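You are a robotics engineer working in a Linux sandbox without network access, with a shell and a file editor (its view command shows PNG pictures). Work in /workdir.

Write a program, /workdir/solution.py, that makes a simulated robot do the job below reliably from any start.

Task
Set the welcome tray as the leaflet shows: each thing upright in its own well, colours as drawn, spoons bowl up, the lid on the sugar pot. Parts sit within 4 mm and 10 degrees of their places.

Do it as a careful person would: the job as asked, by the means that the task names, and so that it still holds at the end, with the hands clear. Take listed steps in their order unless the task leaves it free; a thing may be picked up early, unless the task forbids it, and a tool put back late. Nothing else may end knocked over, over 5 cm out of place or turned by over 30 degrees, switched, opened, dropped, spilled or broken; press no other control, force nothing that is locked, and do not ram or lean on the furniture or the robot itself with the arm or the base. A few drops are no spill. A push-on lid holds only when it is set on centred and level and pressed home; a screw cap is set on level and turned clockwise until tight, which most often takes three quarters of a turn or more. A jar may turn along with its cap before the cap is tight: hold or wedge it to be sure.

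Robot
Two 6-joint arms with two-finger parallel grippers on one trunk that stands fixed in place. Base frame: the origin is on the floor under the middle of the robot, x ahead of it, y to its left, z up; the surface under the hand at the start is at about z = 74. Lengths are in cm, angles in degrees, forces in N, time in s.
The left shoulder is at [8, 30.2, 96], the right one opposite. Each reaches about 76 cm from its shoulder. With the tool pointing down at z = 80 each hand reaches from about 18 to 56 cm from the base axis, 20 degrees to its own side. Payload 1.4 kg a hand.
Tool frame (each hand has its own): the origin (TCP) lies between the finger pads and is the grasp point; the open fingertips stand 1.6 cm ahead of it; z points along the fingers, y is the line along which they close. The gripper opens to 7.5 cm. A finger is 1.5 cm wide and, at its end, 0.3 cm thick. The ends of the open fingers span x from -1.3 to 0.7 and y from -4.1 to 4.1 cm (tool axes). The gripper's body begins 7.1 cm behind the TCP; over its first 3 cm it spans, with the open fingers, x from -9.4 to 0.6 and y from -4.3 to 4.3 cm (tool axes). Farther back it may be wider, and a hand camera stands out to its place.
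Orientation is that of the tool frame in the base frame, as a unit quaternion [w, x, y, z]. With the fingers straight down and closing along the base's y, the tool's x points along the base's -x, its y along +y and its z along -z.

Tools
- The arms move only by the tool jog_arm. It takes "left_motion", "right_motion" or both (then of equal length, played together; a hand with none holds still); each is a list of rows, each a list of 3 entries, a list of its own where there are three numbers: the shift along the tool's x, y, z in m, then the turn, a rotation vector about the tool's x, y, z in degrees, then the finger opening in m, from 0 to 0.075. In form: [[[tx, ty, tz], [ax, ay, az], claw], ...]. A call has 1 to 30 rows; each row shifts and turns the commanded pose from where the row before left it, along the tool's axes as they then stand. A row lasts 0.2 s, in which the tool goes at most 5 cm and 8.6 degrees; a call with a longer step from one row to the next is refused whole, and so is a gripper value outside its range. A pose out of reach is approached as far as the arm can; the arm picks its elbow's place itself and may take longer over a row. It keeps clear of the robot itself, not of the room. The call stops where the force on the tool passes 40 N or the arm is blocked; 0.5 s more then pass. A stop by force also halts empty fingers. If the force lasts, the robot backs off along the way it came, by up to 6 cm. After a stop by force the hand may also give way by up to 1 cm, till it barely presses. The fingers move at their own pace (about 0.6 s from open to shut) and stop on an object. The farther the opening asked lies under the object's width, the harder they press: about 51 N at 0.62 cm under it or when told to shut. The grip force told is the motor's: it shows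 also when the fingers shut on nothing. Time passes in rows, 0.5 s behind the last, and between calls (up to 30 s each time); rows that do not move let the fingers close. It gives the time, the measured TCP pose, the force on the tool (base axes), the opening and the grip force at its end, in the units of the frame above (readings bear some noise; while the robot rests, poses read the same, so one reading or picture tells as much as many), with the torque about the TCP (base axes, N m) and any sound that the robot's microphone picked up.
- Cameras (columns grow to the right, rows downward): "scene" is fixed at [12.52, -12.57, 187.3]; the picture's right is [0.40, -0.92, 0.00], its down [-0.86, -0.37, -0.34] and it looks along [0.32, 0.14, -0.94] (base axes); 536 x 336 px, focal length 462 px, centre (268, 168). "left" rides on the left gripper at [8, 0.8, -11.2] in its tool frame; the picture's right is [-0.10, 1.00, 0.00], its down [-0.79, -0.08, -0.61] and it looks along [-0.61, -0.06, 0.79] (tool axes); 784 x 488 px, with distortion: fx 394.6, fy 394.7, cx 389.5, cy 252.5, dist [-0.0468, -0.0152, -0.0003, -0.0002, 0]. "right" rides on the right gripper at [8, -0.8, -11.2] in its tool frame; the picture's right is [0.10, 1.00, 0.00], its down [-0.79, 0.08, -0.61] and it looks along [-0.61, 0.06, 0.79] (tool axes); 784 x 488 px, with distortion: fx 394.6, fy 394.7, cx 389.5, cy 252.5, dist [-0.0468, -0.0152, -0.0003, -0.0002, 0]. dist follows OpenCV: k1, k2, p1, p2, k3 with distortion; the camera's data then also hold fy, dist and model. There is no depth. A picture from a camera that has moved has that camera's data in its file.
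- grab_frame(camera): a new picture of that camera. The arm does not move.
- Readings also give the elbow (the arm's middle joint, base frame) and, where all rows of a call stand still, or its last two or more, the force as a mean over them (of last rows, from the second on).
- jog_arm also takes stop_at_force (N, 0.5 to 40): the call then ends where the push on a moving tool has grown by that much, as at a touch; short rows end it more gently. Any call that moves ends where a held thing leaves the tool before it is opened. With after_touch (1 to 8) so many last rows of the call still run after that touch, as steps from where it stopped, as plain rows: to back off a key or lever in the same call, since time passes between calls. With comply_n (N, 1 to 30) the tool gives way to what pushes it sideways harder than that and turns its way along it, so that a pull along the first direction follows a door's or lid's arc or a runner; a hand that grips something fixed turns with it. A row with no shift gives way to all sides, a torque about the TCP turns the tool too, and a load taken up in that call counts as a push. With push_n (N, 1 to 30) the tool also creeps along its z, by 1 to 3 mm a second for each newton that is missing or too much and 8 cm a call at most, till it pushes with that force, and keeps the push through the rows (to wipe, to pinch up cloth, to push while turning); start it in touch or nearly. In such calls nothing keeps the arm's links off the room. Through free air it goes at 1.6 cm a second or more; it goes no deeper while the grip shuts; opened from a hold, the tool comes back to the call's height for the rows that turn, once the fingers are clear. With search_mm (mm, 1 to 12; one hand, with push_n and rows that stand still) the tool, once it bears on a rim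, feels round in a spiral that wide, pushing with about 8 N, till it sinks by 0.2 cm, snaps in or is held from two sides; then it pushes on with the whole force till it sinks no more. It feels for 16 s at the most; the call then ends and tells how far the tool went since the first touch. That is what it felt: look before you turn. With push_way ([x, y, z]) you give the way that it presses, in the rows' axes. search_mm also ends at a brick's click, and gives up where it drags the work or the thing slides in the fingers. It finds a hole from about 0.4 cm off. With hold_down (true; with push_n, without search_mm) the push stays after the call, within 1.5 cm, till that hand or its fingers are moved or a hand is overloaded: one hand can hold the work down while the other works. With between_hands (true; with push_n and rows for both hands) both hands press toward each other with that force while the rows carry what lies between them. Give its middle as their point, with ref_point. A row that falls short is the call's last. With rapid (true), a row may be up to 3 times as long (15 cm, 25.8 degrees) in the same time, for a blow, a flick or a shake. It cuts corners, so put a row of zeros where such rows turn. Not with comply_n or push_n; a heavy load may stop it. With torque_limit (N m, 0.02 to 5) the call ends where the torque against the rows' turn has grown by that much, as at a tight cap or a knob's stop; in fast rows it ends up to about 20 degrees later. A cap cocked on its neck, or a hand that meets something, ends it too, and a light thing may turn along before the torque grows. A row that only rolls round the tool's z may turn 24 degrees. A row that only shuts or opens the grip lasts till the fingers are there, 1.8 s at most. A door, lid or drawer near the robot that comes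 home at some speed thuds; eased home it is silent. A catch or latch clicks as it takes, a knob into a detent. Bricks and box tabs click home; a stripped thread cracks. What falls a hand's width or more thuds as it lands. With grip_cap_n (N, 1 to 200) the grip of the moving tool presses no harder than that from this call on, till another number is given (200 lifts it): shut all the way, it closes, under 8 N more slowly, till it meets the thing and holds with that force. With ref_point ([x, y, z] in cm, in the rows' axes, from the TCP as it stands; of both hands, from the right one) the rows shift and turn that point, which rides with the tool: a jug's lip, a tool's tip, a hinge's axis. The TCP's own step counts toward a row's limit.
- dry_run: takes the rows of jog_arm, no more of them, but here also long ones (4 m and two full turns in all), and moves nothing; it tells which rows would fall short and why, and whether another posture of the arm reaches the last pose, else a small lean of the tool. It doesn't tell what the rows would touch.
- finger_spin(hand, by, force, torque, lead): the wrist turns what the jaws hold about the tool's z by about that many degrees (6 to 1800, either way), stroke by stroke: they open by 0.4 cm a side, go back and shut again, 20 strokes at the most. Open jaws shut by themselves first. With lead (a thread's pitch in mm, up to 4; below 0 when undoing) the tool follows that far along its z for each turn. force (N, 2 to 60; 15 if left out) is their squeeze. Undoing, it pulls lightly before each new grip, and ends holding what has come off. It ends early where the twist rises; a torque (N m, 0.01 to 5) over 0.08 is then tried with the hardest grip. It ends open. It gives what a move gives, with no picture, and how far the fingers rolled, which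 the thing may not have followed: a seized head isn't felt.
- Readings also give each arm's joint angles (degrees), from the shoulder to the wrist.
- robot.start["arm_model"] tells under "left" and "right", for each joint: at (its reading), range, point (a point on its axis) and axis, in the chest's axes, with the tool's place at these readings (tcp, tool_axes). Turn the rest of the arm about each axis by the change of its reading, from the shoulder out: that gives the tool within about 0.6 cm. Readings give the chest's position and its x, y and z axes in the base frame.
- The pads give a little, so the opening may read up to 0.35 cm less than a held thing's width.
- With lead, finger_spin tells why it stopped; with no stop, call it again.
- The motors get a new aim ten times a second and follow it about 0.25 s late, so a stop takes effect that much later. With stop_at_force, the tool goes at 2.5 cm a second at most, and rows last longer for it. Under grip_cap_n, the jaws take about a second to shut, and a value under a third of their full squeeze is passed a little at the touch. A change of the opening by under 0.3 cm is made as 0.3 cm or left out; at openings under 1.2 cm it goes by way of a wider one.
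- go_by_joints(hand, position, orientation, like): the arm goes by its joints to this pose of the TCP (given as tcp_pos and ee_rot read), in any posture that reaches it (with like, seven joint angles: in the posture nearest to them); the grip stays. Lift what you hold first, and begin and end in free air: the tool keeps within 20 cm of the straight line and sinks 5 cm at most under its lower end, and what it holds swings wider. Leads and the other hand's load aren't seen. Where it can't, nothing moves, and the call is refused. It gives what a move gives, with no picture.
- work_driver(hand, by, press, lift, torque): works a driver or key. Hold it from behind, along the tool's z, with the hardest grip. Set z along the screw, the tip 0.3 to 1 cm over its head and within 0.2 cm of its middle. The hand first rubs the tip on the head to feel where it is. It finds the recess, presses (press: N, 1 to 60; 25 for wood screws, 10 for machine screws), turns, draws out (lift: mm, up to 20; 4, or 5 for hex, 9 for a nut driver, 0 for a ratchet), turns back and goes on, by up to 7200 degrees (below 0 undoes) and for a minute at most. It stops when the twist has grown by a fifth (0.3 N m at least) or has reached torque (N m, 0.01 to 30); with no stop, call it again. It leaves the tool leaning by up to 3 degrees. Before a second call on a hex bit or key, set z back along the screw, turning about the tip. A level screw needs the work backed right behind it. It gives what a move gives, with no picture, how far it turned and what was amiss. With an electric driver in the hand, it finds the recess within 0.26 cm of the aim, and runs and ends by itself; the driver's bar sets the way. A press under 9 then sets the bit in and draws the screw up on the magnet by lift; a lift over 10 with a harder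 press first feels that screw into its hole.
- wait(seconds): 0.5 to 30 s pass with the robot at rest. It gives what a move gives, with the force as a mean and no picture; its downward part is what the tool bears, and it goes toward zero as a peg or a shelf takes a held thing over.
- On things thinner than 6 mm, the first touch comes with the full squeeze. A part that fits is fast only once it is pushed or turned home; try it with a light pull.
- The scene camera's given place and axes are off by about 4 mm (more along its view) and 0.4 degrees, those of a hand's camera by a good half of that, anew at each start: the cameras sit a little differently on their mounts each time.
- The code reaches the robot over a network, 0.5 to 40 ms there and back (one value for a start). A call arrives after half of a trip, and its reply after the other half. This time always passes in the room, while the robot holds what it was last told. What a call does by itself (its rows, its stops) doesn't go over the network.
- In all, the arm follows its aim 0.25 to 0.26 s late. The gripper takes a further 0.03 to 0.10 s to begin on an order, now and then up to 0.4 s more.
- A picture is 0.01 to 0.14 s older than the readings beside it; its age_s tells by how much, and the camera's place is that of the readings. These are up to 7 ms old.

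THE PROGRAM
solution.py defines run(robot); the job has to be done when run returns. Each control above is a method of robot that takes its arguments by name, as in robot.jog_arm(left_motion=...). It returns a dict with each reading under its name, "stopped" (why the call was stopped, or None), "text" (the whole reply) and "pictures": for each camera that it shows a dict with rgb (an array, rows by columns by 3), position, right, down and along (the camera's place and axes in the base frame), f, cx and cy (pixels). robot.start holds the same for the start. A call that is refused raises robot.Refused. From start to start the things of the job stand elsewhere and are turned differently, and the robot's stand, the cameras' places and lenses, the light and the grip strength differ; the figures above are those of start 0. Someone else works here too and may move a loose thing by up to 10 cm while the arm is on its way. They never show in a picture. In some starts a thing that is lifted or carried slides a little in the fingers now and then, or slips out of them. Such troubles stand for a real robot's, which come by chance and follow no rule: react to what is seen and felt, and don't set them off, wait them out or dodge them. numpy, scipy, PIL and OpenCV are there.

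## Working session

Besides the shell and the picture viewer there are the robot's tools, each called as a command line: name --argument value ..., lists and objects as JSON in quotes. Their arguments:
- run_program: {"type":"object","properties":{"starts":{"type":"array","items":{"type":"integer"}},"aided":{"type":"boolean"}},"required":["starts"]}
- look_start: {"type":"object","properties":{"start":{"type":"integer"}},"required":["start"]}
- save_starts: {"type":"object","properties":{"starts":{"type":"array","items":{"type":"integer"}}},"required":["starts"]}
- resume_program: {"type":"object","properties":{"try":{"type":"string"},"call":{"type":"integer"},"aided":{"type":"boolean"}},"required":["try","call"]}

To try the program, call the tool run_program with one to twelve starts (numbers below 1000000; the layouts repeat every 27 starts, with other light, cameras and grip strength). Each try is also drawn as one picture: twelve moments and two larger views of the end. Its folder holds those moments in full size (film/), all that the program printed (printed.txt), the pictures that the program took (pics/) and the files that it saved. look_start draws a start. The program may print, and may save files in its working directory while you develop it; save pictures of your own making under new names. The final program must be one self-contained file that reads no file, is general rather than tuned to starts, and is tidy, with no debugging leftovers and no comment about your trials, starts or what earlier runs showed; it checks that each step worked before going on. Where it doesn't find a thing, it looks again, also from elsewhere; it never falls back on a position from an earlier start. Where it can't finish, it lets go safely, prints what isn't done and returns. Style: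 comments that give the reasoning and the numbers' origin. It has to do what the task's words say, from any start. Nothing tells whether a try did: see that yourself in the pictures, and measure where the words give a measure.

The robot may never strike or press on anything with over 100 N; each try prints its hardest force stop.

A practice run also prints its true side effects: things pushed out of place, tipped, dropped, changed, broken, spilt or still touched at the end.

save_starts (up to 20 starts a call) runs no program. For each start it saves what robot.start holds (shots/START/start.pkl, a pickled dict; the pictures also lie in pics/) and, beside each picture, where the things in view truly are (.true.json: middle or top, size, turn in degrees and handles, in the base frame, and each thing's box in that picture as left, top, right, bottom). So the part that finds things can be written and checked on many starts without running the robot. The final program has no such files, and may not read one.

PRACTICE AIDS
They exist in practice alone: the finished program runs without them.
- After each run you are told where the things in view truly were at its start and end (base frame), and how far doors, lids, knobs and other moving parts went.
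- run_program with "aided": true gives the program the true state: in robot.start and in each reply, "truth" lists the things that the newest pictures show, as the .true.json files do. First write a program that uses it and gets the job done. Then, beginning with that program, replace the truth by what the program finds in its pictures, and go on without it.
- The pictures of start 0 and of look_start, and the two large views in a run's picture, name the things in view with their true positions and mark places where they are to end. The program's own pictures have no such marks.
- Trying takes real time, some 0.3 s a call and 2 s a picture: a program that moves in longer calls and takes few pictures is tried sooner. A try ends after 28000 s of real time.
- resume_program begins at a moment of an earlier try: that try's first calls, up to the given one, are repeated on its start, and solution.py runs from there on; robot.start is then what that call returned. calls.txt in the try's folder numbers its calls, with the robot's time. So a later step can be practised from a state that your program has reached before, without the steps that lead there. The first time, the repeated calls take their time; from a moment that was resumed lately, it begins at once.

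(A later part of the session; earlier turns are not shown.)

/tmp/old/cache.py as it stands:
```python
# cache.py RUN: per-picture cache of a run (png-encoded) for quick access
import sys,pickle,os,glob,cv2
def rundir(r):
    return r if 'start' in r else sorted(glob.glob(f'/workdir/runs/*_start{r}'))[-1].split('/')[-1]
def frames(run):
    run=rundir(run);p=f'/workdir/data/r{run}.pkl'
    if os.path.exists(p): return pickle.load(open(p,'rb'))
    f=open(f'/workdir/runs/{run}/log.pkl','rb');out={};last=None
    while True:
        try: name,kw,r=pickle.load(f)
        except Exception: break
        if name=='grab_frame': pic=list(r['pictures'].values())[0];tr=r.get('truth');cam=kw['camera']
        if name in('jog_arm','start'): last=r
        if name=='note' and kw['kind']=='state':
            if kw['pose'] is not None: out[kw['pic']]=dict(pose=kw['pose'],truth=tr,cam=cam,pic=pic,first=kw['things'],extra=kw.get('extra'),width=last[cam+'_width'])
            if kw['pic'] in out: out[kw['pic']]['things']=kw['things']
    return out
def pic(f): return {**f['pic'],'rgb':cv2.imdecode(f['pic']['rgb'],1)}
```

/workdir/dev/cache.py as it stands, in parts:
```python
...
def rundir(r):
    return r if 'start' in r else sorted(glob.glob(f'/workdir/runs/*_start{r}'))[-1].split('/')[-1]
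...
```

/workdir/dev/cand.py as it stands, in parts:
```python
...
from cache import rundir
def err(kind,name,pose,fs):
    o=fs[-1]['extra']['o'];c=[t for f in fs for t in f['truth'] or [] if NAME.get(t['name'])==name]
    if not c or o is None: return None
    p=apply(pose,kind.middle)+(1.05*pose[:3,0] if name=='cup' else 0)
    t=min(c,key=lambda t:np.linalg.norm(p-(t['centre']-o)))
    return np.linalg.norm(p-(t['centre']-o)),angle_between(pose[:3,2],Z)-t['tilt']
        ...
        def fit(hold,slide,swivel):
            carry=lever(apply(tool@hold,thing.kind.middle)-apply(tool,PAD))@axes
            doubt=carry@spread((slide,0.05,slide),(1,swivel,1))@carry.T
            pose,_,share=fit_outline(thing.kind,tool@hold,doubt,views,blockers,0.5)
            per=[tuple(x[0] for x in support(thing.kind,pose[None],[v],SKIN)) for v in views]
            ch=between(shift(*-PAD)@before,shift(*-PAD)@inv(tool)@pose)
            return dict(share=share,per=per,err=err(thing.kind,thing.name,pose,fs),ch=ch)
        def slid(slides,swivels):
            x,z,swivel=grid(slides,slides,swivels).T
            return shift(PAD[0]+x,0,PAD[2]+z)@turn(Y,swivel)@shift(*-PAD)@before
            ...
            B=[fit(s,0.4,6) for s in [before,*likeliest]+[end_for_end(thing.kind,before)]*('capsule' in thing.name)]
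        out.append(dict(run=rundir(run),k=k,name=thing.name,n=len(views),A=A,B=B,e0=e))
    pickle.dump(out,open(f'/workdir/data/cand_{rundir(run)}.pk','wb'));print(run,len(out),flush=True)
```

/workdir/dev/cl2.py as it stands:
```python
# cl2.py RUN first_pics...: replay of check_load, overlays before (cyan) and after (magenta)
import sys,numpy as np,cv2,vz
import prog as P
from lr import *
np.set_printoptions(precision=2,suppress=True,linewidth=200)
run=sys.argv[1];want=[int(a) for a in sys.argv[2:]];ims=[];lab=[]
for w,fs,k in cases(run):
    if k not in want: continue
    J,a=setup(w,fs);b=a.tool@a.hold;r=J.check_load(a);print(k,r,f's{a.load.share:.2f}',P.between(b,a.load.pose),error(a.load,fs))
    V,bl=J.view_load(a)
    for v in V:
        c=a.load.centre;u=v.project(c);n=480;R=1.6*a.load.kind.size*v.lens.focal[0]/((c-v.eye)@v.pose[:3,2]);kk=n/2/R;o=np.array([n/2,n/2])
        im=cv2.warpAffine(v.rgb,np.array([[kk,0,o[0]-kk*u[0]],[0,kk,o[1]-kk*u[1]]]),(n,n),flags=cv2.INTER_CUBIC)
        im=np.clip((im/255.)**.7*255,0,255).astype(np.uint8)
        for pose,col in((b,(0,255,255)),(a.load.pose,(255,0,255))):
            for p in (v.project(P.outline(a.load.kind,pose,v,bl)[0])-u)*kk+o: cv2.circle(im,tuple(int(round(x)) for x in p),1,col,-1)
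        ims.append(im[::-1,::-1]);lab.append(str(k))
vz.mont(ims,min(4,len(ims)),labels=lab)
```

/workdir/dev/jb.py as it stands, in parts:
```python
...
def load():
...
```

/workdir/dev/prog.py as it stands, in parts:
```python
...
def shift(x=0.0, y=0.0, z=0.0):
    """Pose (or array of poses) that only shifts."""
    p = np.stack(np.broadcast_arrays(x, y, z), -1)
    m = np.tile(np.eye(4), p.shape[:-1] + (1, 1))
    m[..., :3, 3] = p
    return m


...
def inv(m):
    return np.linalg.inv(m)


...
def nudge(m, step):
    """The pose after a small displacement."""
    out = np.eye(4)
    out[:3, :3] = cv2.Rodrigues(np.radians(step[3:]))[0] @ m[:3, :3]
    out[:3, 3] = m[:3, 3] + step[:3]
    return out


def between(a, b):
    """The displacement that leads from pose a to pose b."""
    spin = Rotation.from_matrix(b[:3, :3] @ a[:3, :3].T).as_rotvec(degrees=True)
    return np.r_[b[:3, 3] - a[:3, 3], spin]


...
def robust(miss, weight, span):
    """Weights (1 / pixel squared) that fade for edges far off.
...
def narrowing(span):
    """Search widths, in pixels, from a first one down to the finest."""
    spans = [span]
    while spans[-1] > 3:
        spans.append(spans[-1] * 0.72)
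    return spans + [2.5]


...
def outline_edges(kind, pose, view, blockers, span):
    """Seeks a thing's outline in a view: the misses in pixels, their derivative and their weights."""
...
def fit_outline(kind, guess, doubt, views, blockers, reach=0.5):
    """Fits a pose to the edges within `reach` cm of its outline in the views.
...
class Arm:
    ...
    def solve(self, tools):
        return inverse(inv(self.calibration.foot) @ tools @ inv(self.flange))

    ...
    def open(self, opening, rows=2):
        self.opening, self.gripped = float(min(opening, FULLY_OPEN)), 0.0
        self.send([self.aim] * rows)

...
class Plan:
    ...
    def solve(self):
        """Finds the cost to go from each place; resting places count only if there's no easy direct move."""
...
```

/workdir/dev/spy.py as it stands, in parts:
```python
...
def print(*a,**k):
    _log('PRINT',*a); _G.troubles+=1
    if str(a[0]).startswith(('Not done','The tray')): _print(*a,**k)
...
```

View /tmp/a.png

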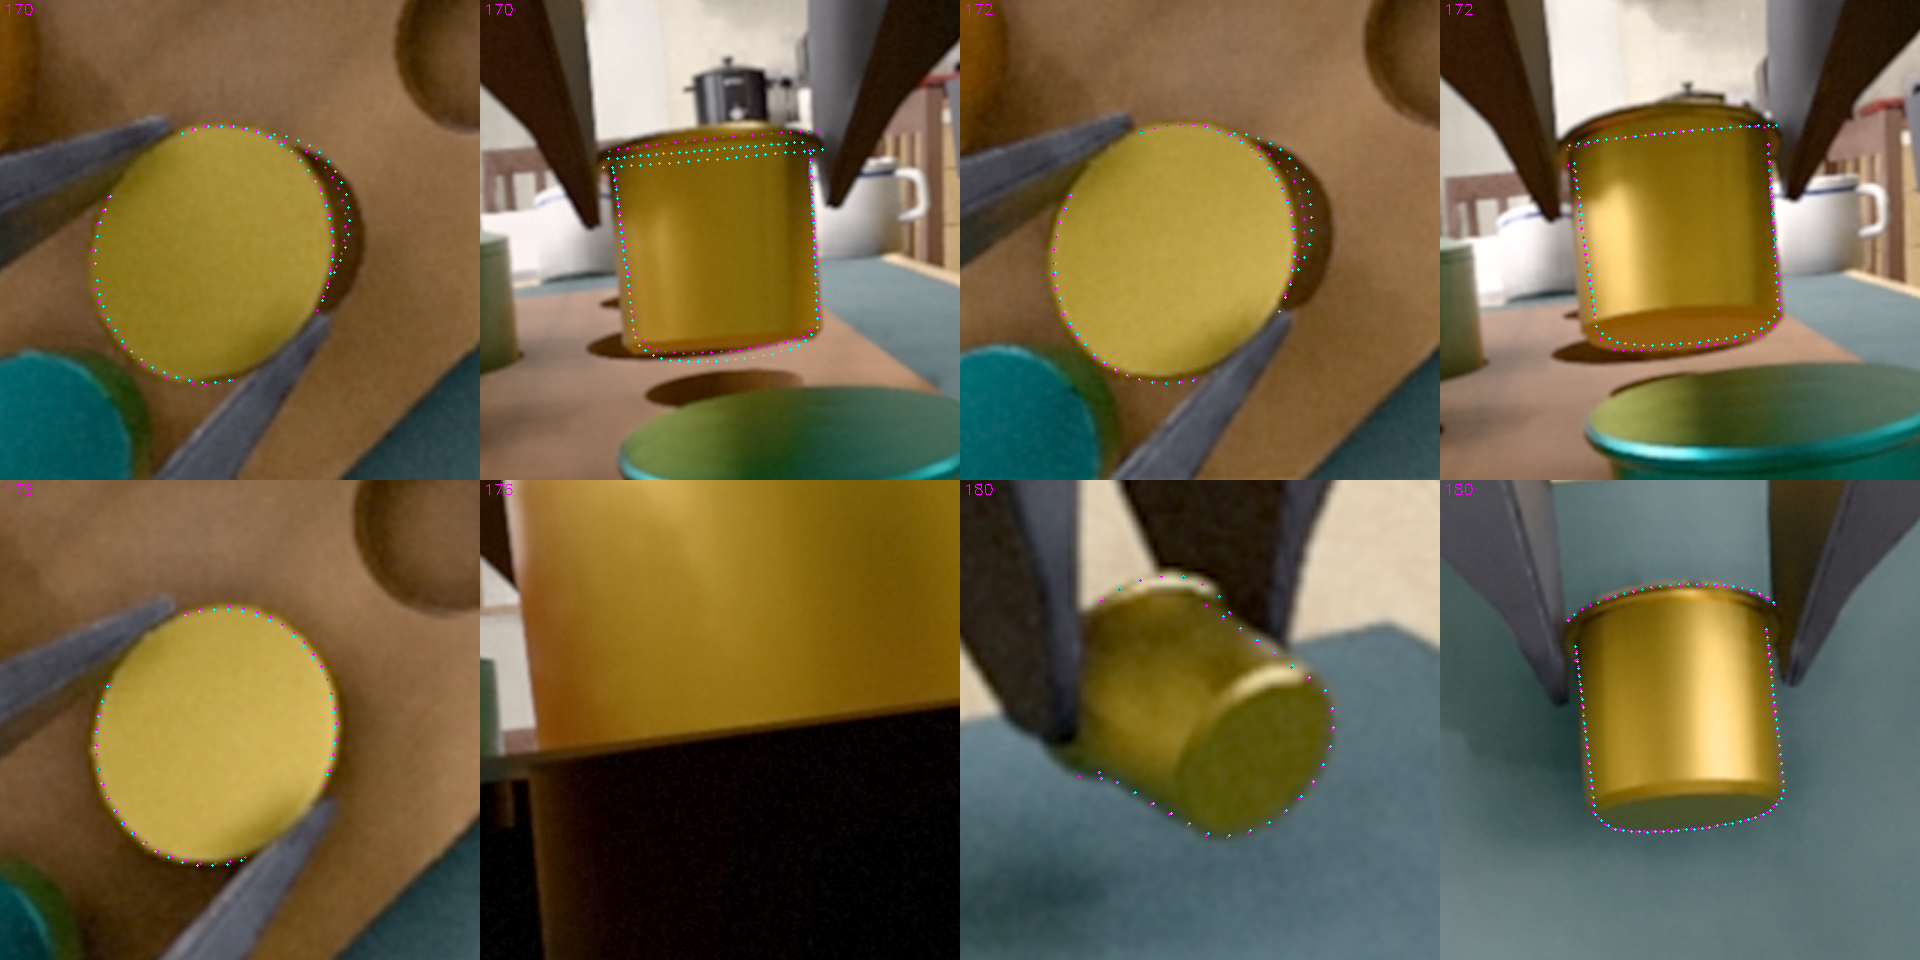

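```bash
cd /workdir/dev; python - <<'EOF'
s=open('cand.py').read()
s=s.replace("        out.append(dict(run=rundir(run)","        S=[fit(h,0.2,3) for h in slid([0],[-18,-9,9,18])] if A[0]['share']<0.9 else []\n        out.append(dict(S=S,run=rundir(run)")
open('cand.py','w').write(s)
EOF
export OMP_NUM_THREADS=1
(timeout 575 python cand.py 041_start26 041_start1 041_start3 041_start4 038_start15 033_start0 > /tmp/c1.txt 2>&1 &); timeout 575 python cand.py 040_start18 040_start7 040_start13 040_start19 038_start17 033_start14 033_start12; cat /tmp/c1.txt
cat > cand2.py <<'EOF'
import pickle,glob,numpy as np
np.set_printoptions(precision=2,suppress=True,linewidth=200)
C=[c for f in sorted(glob.glob('/workdir/data/cand_*.pk')) for c in pickle.load(open(f,'rb'))]
C=[c for c in C if 'S' in c and abs(c['e0'][1])<60]
def col(x): return sum(p[0] for p in x['per'])/(sum(p[1] for p in x['per'])+4)
def rule(c,k=0,bar=0.3,sw=None,th=0.8,pen=0):
    kk=k*(not('jam' in c['name'] or c['name']=='cup'))
    m=lambda x:x['share']+kk*col(x)-pen*np.linalg.norm(x['ch'][:3])
    A=max(c['A'],key=lambda x:m(x)+0.15*(x is c['A'][0]))
    if A['share']<th and sw is not None and c['S']:
        S=max(c['S'],key=m)
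        if m(S)>m(A)+sw: A=S
    if A['share']<th and c['B']:
        B=max(c['B'],key=m)
        if m(B)>m(A)+bar/c['n'] and B['share']>0.5: A=B
    return A
def bad(x): return x['err'] is None or x['err'][0]>0.35 or abs(x['err'][1])>6
if __name__=='__main__':
    for k in(0,.5,1):
      for sw in(None,.15,.1,.05):
       for pen in (0,.1):
        R=[rule(c,k,.3,sw,pen=pen) for c in C];e=np.array([r['err'] for r in R if r['err']])
        print(k,sw,pen,'bad',sum(map(bad,R)),'of',len(R),'rms',np.sqrt((np.minimum(e[:,0],1)**2).mean()).round(3),np.sqrt((np.minimum(e[:,1]**2,400)).mean()).round(2))
    for c in C:
        r=rule(c);r2=rule(c,.5,.3,.1,pen=.1)
        if bad(r) or bad(r2):
            L=c['A'][1:]+c['B']+c['S']
            print(c['run'],c['k'],c['name'],'e0',np.array(c['e0']),' | '.join(('*' if x is r else '')+('+' if x is r2 else '')+('S' if any(x is y for y in c['S']) else '')+f"s{x['share']:.2f} c{col(x):.2f} e{x['err'][0]:.2f},{x['err'][1]:.0f}" for x in [c['A'][0]]+[x for x in L if x is r or x is r2 or x is min(L,key=lambda x:x['err'][0]+abs(x['err'][1])/20)]))
EOF
```

```text
040_start18 37
040_start7 37
040_start13 35
040_start19 41
038_start17 39
033_start14 36
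033_start12 52
041_start26 43
041_start1 38
041_start3 33
041_start4 41
038_start15 42
033_start0 36
```

```bash
cd /workdir/dev; python cand2.py
```

```text
0 None 0 bad 23 of 500 rms 0.166 2.83
0 None 0.1 bad 24 of 500 rms 0.168 2.82
0 0.15 0 bad 22 of 500 rms 0.166 2.77
0 0.15 0.1 bad 23 of 500 rms 0.168 2.77
0 0.1 0 bad 23 of 500 rms 0.168 2.59
0 0.1 0.1 bad 23 of 500 rms 0.168 2.77
0 0.05 0 bad 23 of 500 rms 0.163 1.88
0 0.05 0.1 bad 22 of 500 rms 0.168 2.75
0.5 None 0 bad 23 of 500 rms 0.166 2.82
0.5 None 0.1 bad 24 of 500 rms 0.168 2.82
0.5 0.15 0 bad 22 of 500 rms 0.166 2.77
0.5 0.15 0.1 bad 23 of 500 rms 0.168 2.77
0.5 0.1 0 bad 22 of 500 rms 0.163 2.58
0.5 0.1 0.1 bad 23 of 500 rms 0.168 2.77
0.5 0.05 0 bad 25 of 500 rms 0.162 2.18
0.5 0.05 0.1 bad 23 of 500 rms 0.168 2.82
1 None 0 bad 24 of 500 rms 0.167 2.82
1 None 0.1 bad 24 of 500 rms 0.169 2.81
1 0.15 0 bad 23 of 500 rms 0.167 2.77
1 0.15 0.1 bad 23 of 500 rms 0.168 2.75
1 0.1 0 bad 23 of 500 rms 0.165 2.66
1 0.1 0.1 bad 23 of 500 rms 0.168 2.76
1 0.05 0 bad 27 of 500 rms 0.164 2.27
1 0.05 0.1 bad 23 of 500 rms 0.169 2.81
033_start12 53 yellow tea e0 [ 0.53 -0.66] *+s0.69 c0.57 e0.38,1 | s0.76 c0.54 e0.15,0
033_start12 224 teal capsule e0 [ 0.4  -0.01] *+s0.66 c0.57 e0.40,-2 | s0.63 c0.56 e0.39,-1
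038_start15 234 cup e0 [  1.11 -20.82] *+s0.35 c0.25 e1.02,-20 | s0.28 c0.40 e0.45,1
038_start15 236 cup e0 [  1.12 -19.29] *+s0.37 c0.26 e1.07,-20 | s0.33 c0.44 e0.15,-3
038_start15 238 cup e0 [  1.04 -19.41] *+s0.36 c0.23 e0.97,-20 | s0.36 c0.40 e0.16,-3
038_start15 240 cup e0 [  1.01 -19.85] *+s0.35 c0.27 e0.98,-19 | s0.31 c0.43 e0.23,2
038_start15 242 cup e0 [  0.93 -18.62] *+s0.39 c0.28 e0.85,-18 | s0.28 c0.45 e0.23,4
038_start15 244 cup e0 [  0.8  -16.23] *+s0.43 c0.30 e0.71,-16 | s0.31 c0.41 e0.22,6
040_start13 89 shortbread e0 [ 0.11 -0.9 ] s0.60 c0.57 e0.13,-1 | *+s0.80 c0.60 e0.48,-1 | s0.62 c0.57 e0.13,-1
040_start19 47 blue tea e0 [0.32 0.08] *+s0.96 c0.43 e0.40,1 | s0.96 c0.43 e0.39,1
040_start19 49 blue tea e0 [ 0.41 -1.5 ] *+s0.89 c0.56 e0.40,-0 | Ss0.80 c0.56 e0.39,1
040_start19 51 blue tea e0 [ 0.4  -2.01] *+s0.92 c0.52 e0.39,-1 | s0.94 c0.51 e0.39,-1
040_start19 53 blue tea e0 [ 0.4  -1.21] *+s0.93 c0.51 e0.40,0 | s0.95 c0.50 e0.39,0
040_start19 71 green tea e0 [0.43 0.61] *+s0.64 c0.36 e0.40,1 | s0.61 c0.36 e0.40,1
040_start7 159 gold capsule e0 [0.09 0.17] s0.56 c0.71 e0.06,1 | s0.56 c0.71 e0.07,0 | *s0.80 c0.68 e0.29,14 | +Ss0.77 c0.68 e0.12,5
040_start7 161 gold capsule e0 [  0.3  -13.78] *+s0.69 c0.20 e0.31,-12 | Ss0.71 c0.16 e0.09,-3
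040_start7 163 gold capsule e0 [  0.23 -10.82] *+s0.61 c0.22 e0.23,-9 | s0.76 c0.18 e0.07,0
041_start1 72 shortbread e0 [ 0.06 -0.49] s0.60 c0.68 e0.06,-0 | s0.61 c0.68 e0.06,-0 | *+s0.78 c0.66 e0.33,6
041_start4 105 purple jam e0 [ 0.62 -0.41] +s0.56 c0.26 e0.61,1 | *s0.73 c0.27 e0.07,-1
041_start4 107 purple jam e0 [0.53 0.33] *+s0.50 c0.17 e0.39,1 | s0.52 c0.24 e0.17,2
041_start4 170 gold capsule e0 [ 0.28 -8.82] *+s0.71 c0.59 e0.27,-9 | Ss0.75 c0.59 e0.04,-1
041_start4 172 gold capsule e0 [  0.41 -15.88] *+s0.73 c0.57 e0.32,-15 | Ss0.82 c0.53 e0.15,2
041_start4 174 gold capsule e0 [  0.41 -14.46] *+s0.75 c0.51 e0.33,-16 | Ss0.88 c0.49 e0.04,-1
041_start4 176 gold capsule e0 [  0.3  -14.12] *+s1.00 c0.52 e0.29,-14 | s0.98 c0.51 e0.36,-15
```

```bash
cd /workdir/dev; python - <<'EOF'
from cand2 import *
def rule2(c,sw,th=0.8,allS=False):
    L=[(c['A'][0],0)]+[(x,.15) for x in c['A'][1:]]+[(x,sw) for x in c['S']]*(c['n']>1)*int(allS or c['A'][0]['share']<th)
    A=max(L,key=lambda r:r[0]['share']-r[1])[0]
    if A['share']<0.8 and c['B']:
        B=max(c['B'],key=lambda x:x['share'])
        if B['share']>max(A['share']+.3/c['n'],.5): A=B
    return A
for sw in(.03,.05,.07,.1):
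  for allS in(0,1):
    R=[rule2(c,sw,allS=allS) for c in C];e=np.array([r['err'] for r in R if r['err']])
    print(sw,allS,'bad',sum(map(bad,R)),'rms',np.sqrt((np.minimum(e[:,0],1)**2).mean()).round(3),np.sqrt((np.minimum(e[:,1]**2,400)).mean()).round(2),'slid',sum(np.linalg.norm(r['ch'][3:])>6 for r in R))
for c in C:
    r=rule(c);r2=rule2(c,.05)
    if r is not r2 and (abs(r['err'][0]-r2['err'][0])>.12 or abs(r['err'][1]-r2['err'][1])>3): print(c['run'],c['k'],c['name'],*[f"s{x['share']:.2f} c{col(x):.2f} e{x['err'][0]:.2f},{x['err'][1]:.0f}" for x in (r,r2)],sep=' | ')
EOF
```

```text
0.03 0 bad 26 rms 0.169 2.34 slid 26
0.03 1 bad 28 rms 0.17 2.38 slid 28
0.05 0 bad 23 rms 0.164 2.01 slid 23
0.05 1 bad 25 rms 0.165 2.05 slid 25
0.07 0 bad 23 rms 0.167 2.41 slid 17
0.07 1 bad 24 rms 0.167 2.43 slid 18
0.1 0 bad 23 rms 0.168 2.68 slid 10
0.1 1 bad 23 rms 0.168 2.68 slid 10
033_start0 | 81 | shortbread | s0.77 c0.50 e0.07,-1 | s0.67 c0.46 e0.41,8
033_start0 | 125 | purple jam | s0.77 c0.24 e0.10,-2 | s0.86 c0.23 e0.08,2
033_start12 | 115 | orange jam | s0.70 c-0.12 e0.11,-1 | s0.78 c-0.12 e0.19,3
038_start15 | 234 | cup | s0.35 c0.25 e1.02,-20 | s0.46 c0.32 e0.69,-4
038_start15 | 236 | cup | s0.37 c0.26 e1.07,-20 | s0.44 c0.30 e0.97,-9
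038_start15 | 238 | cup | s0.36 c0.23 e0.97,-20 | s0.42 c0.26 e0.91,-9
038_start15 | 240 | cup | s0.35 c0.27 e0.98,-19 | s0.45 c0.30 e0.87,-9
038_start15 | 242 | cup | s0.39 c0.28 e0.85,-18 | s0.45 c0.43 e0.50,-0
038_start15 | 244 | cup | s0.43 c0.30 e0.71,-16 | s0.48 c0.34 e0.68,-8
038_start17 | 138 | purple jam | s0.77 c0.02 e0.07,0 | s0.83 c0.05 e0.07,4
040_start13 | 89 | shortbread | s0.80 c0.60 e0.48,-1 | s0.76 c0.53 e0.55,16
040_start13 | 199 | gold capsule | s0.66 c0.48 e0.13,-2 | s0.83 c0.50 e0.20,3
040_start13 | 201 | gold capsule | s0.73 c0.51 e0.16,-2 | s0.80 c0.53 e0.32,6
040_start18 | 101 | red jam | s0.72 c0.34 e0.05,0 | s0.85 c0.33 e0.11,4
040_start18 | 118 | purple jam | s0.71 c0.30 e0.04,0 | s0.78 c0.26 e0.10,3
040_start18 | 176 | gold capsule | s0.77 c0.66 e0.13,1 | s0.85 c0.64 e0.08,5
040_start7 | 53 | shortbread | s0.69 c0.35 e0.10,1 | s0.74 c0.30 e0.16,6
040_start7 | 97 | orange jam | s0.75 c0.26 e0.07,-1 | s0.83 c0.21 e0.09,8
040_start7 | 159 | gold capsule | s0.80 c0.68 e0.29,14 | s0.77 c0.68 e0.12,5
040_start7 | 161 | gold capsule | s0.69 c0.20 e0.31,-12 | s0.75 c0.21 e0.45,-6
040_start7 | 163 | gold capsule | s0.61 c0.22 e0.23,-9 | s0.67 c0.20 e0.21,3
040_start7 | 179 | teal capsule | s0.66 c0.39 e0.12,2 | s0.74 c0.32 e0.29,6
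041_start1 | 74 | shortbread | s0.72 c0.28 e0.06,0 | s0.62 c-0.03 e0.89,-5
041_start26 | 185 | gold capsule | s0.71 c0.76 e0.06,-3 | s0.82 c0.76 e0.06,1
041_start3 | 74 | shortbread | s0.68 c0.36 e0.12,-0 | s0.74 c0.29 e0.26,5
041_start4 | 107 | purple jam | s0.50 c0.17 e0.39,1 | s0.62 c0.12 e0.41,7
041_start4 | 170 | gold capsule | s0.71 c0.59 e0.27,-9 | s0.80 c0.56 e0.11,2
041_start4 | 172 | gold capsule | s0.73 c0.57 e0.32,-15 | s0.82 c0.53 e0.15,2
041_start4 | 174 | gold capsule | s0.75 c0.51 e0.33,-16 | s0.88 c0.49 e0.04,-1
```

```bash
cd /workdir/dev; python - <<'EOF'
s=open('cand.py').read()
s=s.replace("def err(",'''def fit_outline(kind, guess, doubt, views, blockers, reach=0.5, stray=0.06):
    centred = start = guess @ shift(*kind.middle)
    firm = inv(doubt)
    blockers = [b for b in blockers if b[2] < 0 or np.linalg.norm(b[1][:2, 3] - guess[:2, 3]) < 22]
    scale = [view.lens.focal[0] / np.linalg.norm(view.eye - start[:3, 3]) for view in views]
    strays = np.zeros((len(views), 3))
    for width in narrowing(np.clip(reach * max(scale), 3, 22)) + [2.5]:
        information, pull, hits, backs = firm.copy(), firm @ between(centred, start), [], []
        for view, pixels_per_cm, d in zip(views, scale, strays):
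            span = max(width * pixels_per_cm / max(scale), 2.5)
            miss, slope, weight = outline_edges(kind, shift(*d) @ centred @ shift(*-kind.middle), view, blockers, span)
            w = robust(miss, weight, span)
            own = np.c_[slope[:, :3], np.ones(len(miss))]
            H = inv(own.T * w @ own + np.diag([stray ** -2] * 3 + [4.0]))
            g = -own.T * w @ miss - np.r_[d / stray ** 2, 0]
            B = slope.T * w @ own
            information += slope.T * w @ slope - B @ H @ B.T
            pull += -slope.T * w @ miss - B @ H @ g
            backs.append((H, g, B))
            hits.append((abs(miss) < 1.3) * np.minimum(weight * 5, 1))
        step = np.linalg.solve(information, pull)
        centred = nudge(centred, step)
        strays += [(H @ (g - B.T @ step))[:3] for H, g, B in backs]
    votes = [min(len(h), 50) for h in hits]
    share = sum(vote * h.mean() for vote, h in zip(votes, hits) if vote) / max(sum(votes), 30)
    return centred @ shift(*-kind.middle), inv(information), share
def err(''').replace('data/cand_','data/candB_')
open('candB.py','w').write(s)
EOF
export OMP_NUM_THREADS=1
(timeout 575 python candB.py 041_start26 041_start1 041_start3 041_start4 038_start15 033_start0 > /tmp/c1.txt 2>&1 &); timeout 560 python candB.py 040_start18 040_start7 040_start13 040_start19 038_start17 033_start14 033_start12 >/dev/null; sed 's/cand_\*/candB_*/' cand2.py > cand3.py; python cand3.py
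```

```text
0 None 0 bad 23 of 500 rms 0.172 2.85
0 None 0.1 bad 22 of 500 rms 0.168 2.69
0 0.15 0 bad 22 of 500 rms 0.172 2.78
0 0.15 0.1 bad 22 of 500 rms 0.168 2.68
0 0.1 0 bad 20 of 500 rms 0.164 2.58
0 0.1 0.1 bad 22 of 500 rms 0.168 2.7
0 0.05 0 bad 23 of 500 rms 0.16 2.2
0 0.05 0.1 bad 20 of 500 rms 0.167 2.62
0.5 None 0 bad 21 of 500 rms 0.165 2.69
0.5 None 0.1 bad 22 of 500 rms 0.168 2.69
0.5 0.15 0 bad 21 of 500 rms 0.166 2.69
0.5 0.15 0.1 bad 22 of 500 rms 0.168 2.68
0.5 0.1 0 bad 19 of 500 rms 0.162 2.45
0.5 0.1 0.1 bad 22 of 500 rms 0.168 2.7
0.5 0.05 0 bad 23 of 500 rms 0.162 2.32
0.5 0.05 0.1 bad 21 of 500 rms 0.168 2.67
1 None 0 bad 22 of 500 rms 0.169 2.7
1 None 0.1 bad 23 of 500 rms 0.168 2.72
1 0.15 0 bad 22 of 500 rms 0.169 2.7
1 0.15 0.1 bad 23 of 500 rms 0.168 2.72
1 0.1 0 bad 22 of 500 rms 0.167 2.61
1 0.1 0.1 bad 22 of 500 rms 0.168 2.7
1 0.05 0 bad 24 of 500 rms 0.162 2.4
1 0.05 0.1 bad 22 of 500 rms 0.169 2.7
033_start0 83 shortbread e0 [0.05 0.12] +s0.65 c0.73 e0.05,1 | s0.75 c0.73 e0.05,1 | *s0.80 c0.60 e1.96,14
033_start12 53 yellow tea e0 [ 0.53 -0.66] *+s0.72 c0.58 e0.40,1 | s0.79 c0.54 e0.15,0
033_start12 61 shortbread e0 [0.5  0.29] *+s0.79 c0.24 e0.38,2 | s0.81 c0.23 e0.28,2
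033_start12 224 teal capsule e0 [ 0.4  -0.01] *+s0.65 c0.57 e0.40,-2 | s0.65 c0.56 e0.36,-1
038_start15 234 cup e0 [  1.11 -20.82] *+s0.35 c0.25 e0.99,-20 | s0.29 c0.40 e0.45,1
038_start15 236 cup e0 [  1.12 -19.29] *+s0.38 c0.26 e1.07,-20 | s0.32 c0.44 e0.17,-3
038_start15 238 cup e0 [  1.04 -19.41] *+s0.36 c0.23 e0.95,-19 | s0.33 c0.40 e0.16,-3
038_start15 240 cup e0 [  1.01 -19.85] *+s0.36 c0.27 e0.97,-19 | s0.29 c0.43 e0.24,2
038_start15 242 cup e0 [  0.93 -18.62] *+s0.37 c0.28 e0.85,-17 | s0.30 c0.45 e0.22,4
038_start15 244 cup e0 [  0.8  -16.23] *+s0.43 c0.30 e0.72,-16 | s0.31 c0.41 e0.22,6
040_start13 89 shortbread e0 [ 0.11 -0.9 ] s0.60 c0.57 e0.13,-1 | *+s0.79 c0.60 e0.48,-1 | s0.62 c0.56 e0.13,-0
040_start19 47 blue tea e0 [0.32 0.08] *+s0.95 c0.43 e0.39,1 | s0.95 c0.44 e0.37,1
040_start19 49 blue tea e0 [ 0.41 -1.5 ] *+s0.99 c0.56 e0.41,-1 | s0.98 c0.56 e0.39,-1
040_start19 51 blue tea e0 [ 0.4  -2.01] *+s0.97 c0.51 e0.41,-1 | s0.98 c0.51 e0.39,-1
040_start19 53 blue tea e0 [ 0.4  -1.21] *+s0.98 c0.51 e0.41,0 | s0.96 c0.50 e0.39,0
040_start19 71 green tea e0 [0.43 0.61] *+s0.62 c0.36 e0.40,1 | s0.63 c0.36 e0.40,1
040_start7 159 gold capsule e0 [0.09 0.17] s0.61 c0.71 e0.05,1 | s0.59 c0.70 e0.06,0 | *s0.77 c0.68 e0.31,15 | +Ss0.77 c0.68 e0.11,5
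040_start7 161 gold capsule e0 [  0.3  -13.78] *+s0.67 c0.19 e0.32,-12 | Ss0.73 c0.16 e0.18,1
041_start4 105 purple jam e0 [ 0.62 -0.41] +s0.57 c0.26 e0.61,1 | *s0.74 c0.28 e0.06,-0
041_start4 107 purple jam e0 [0.53 0.33] *+s0.48 c0.17 e0.41,1 | s0.49 c0.23 e0.17,2
041_start4 170 gold capsule e0 [ 0.28 -8.82] *+s0.71 c0.59 e0.26,-9 | Ss0.77 c0.59 e0.04,-1
041_start4 172 gold capsule e0 [  0.41 -15.88] *+s0.74 c0.57 e0.32,-15 | Ss0.81 c0.53 e0.17,2
041_start4 174 gold capsule e0 [  0.41 -14.46] *+s0.76 c0.51 e0.33,-15 | Ss0.88 c0.49 e0.06,-1
041_start4 176 gold capsule e0 [  0.3  -14.12] *+s1.00 c0.52 e0.29,-14 | s0.98 c0.51 e0.35,-15
```

```bash
cd /workdir/dev; rm candB.py cand3.py ../data/candB_*; python cl2.py 040_start13 89; cp /tmp/a.png /tmp/b1.png; python cl2.py 033_start0 81; python - <<'EOF'
import cv2,numpy as np
cv2.imwrite('/tmp/a.png',np.hstack([cv2.imread(f'/tmp/{n}.png') for n in('b1','a')]))
EOF
```

```text
89 False s0.80 [-0.01 -0.04 -0.4   0.13  0.03 -0.01] [-0.02  0.02 -0.48]
81 False s0.77 [-0.   -0.14  0.06  0.06  0.12  0.1 ] [0.02 0.05 0.03]
```

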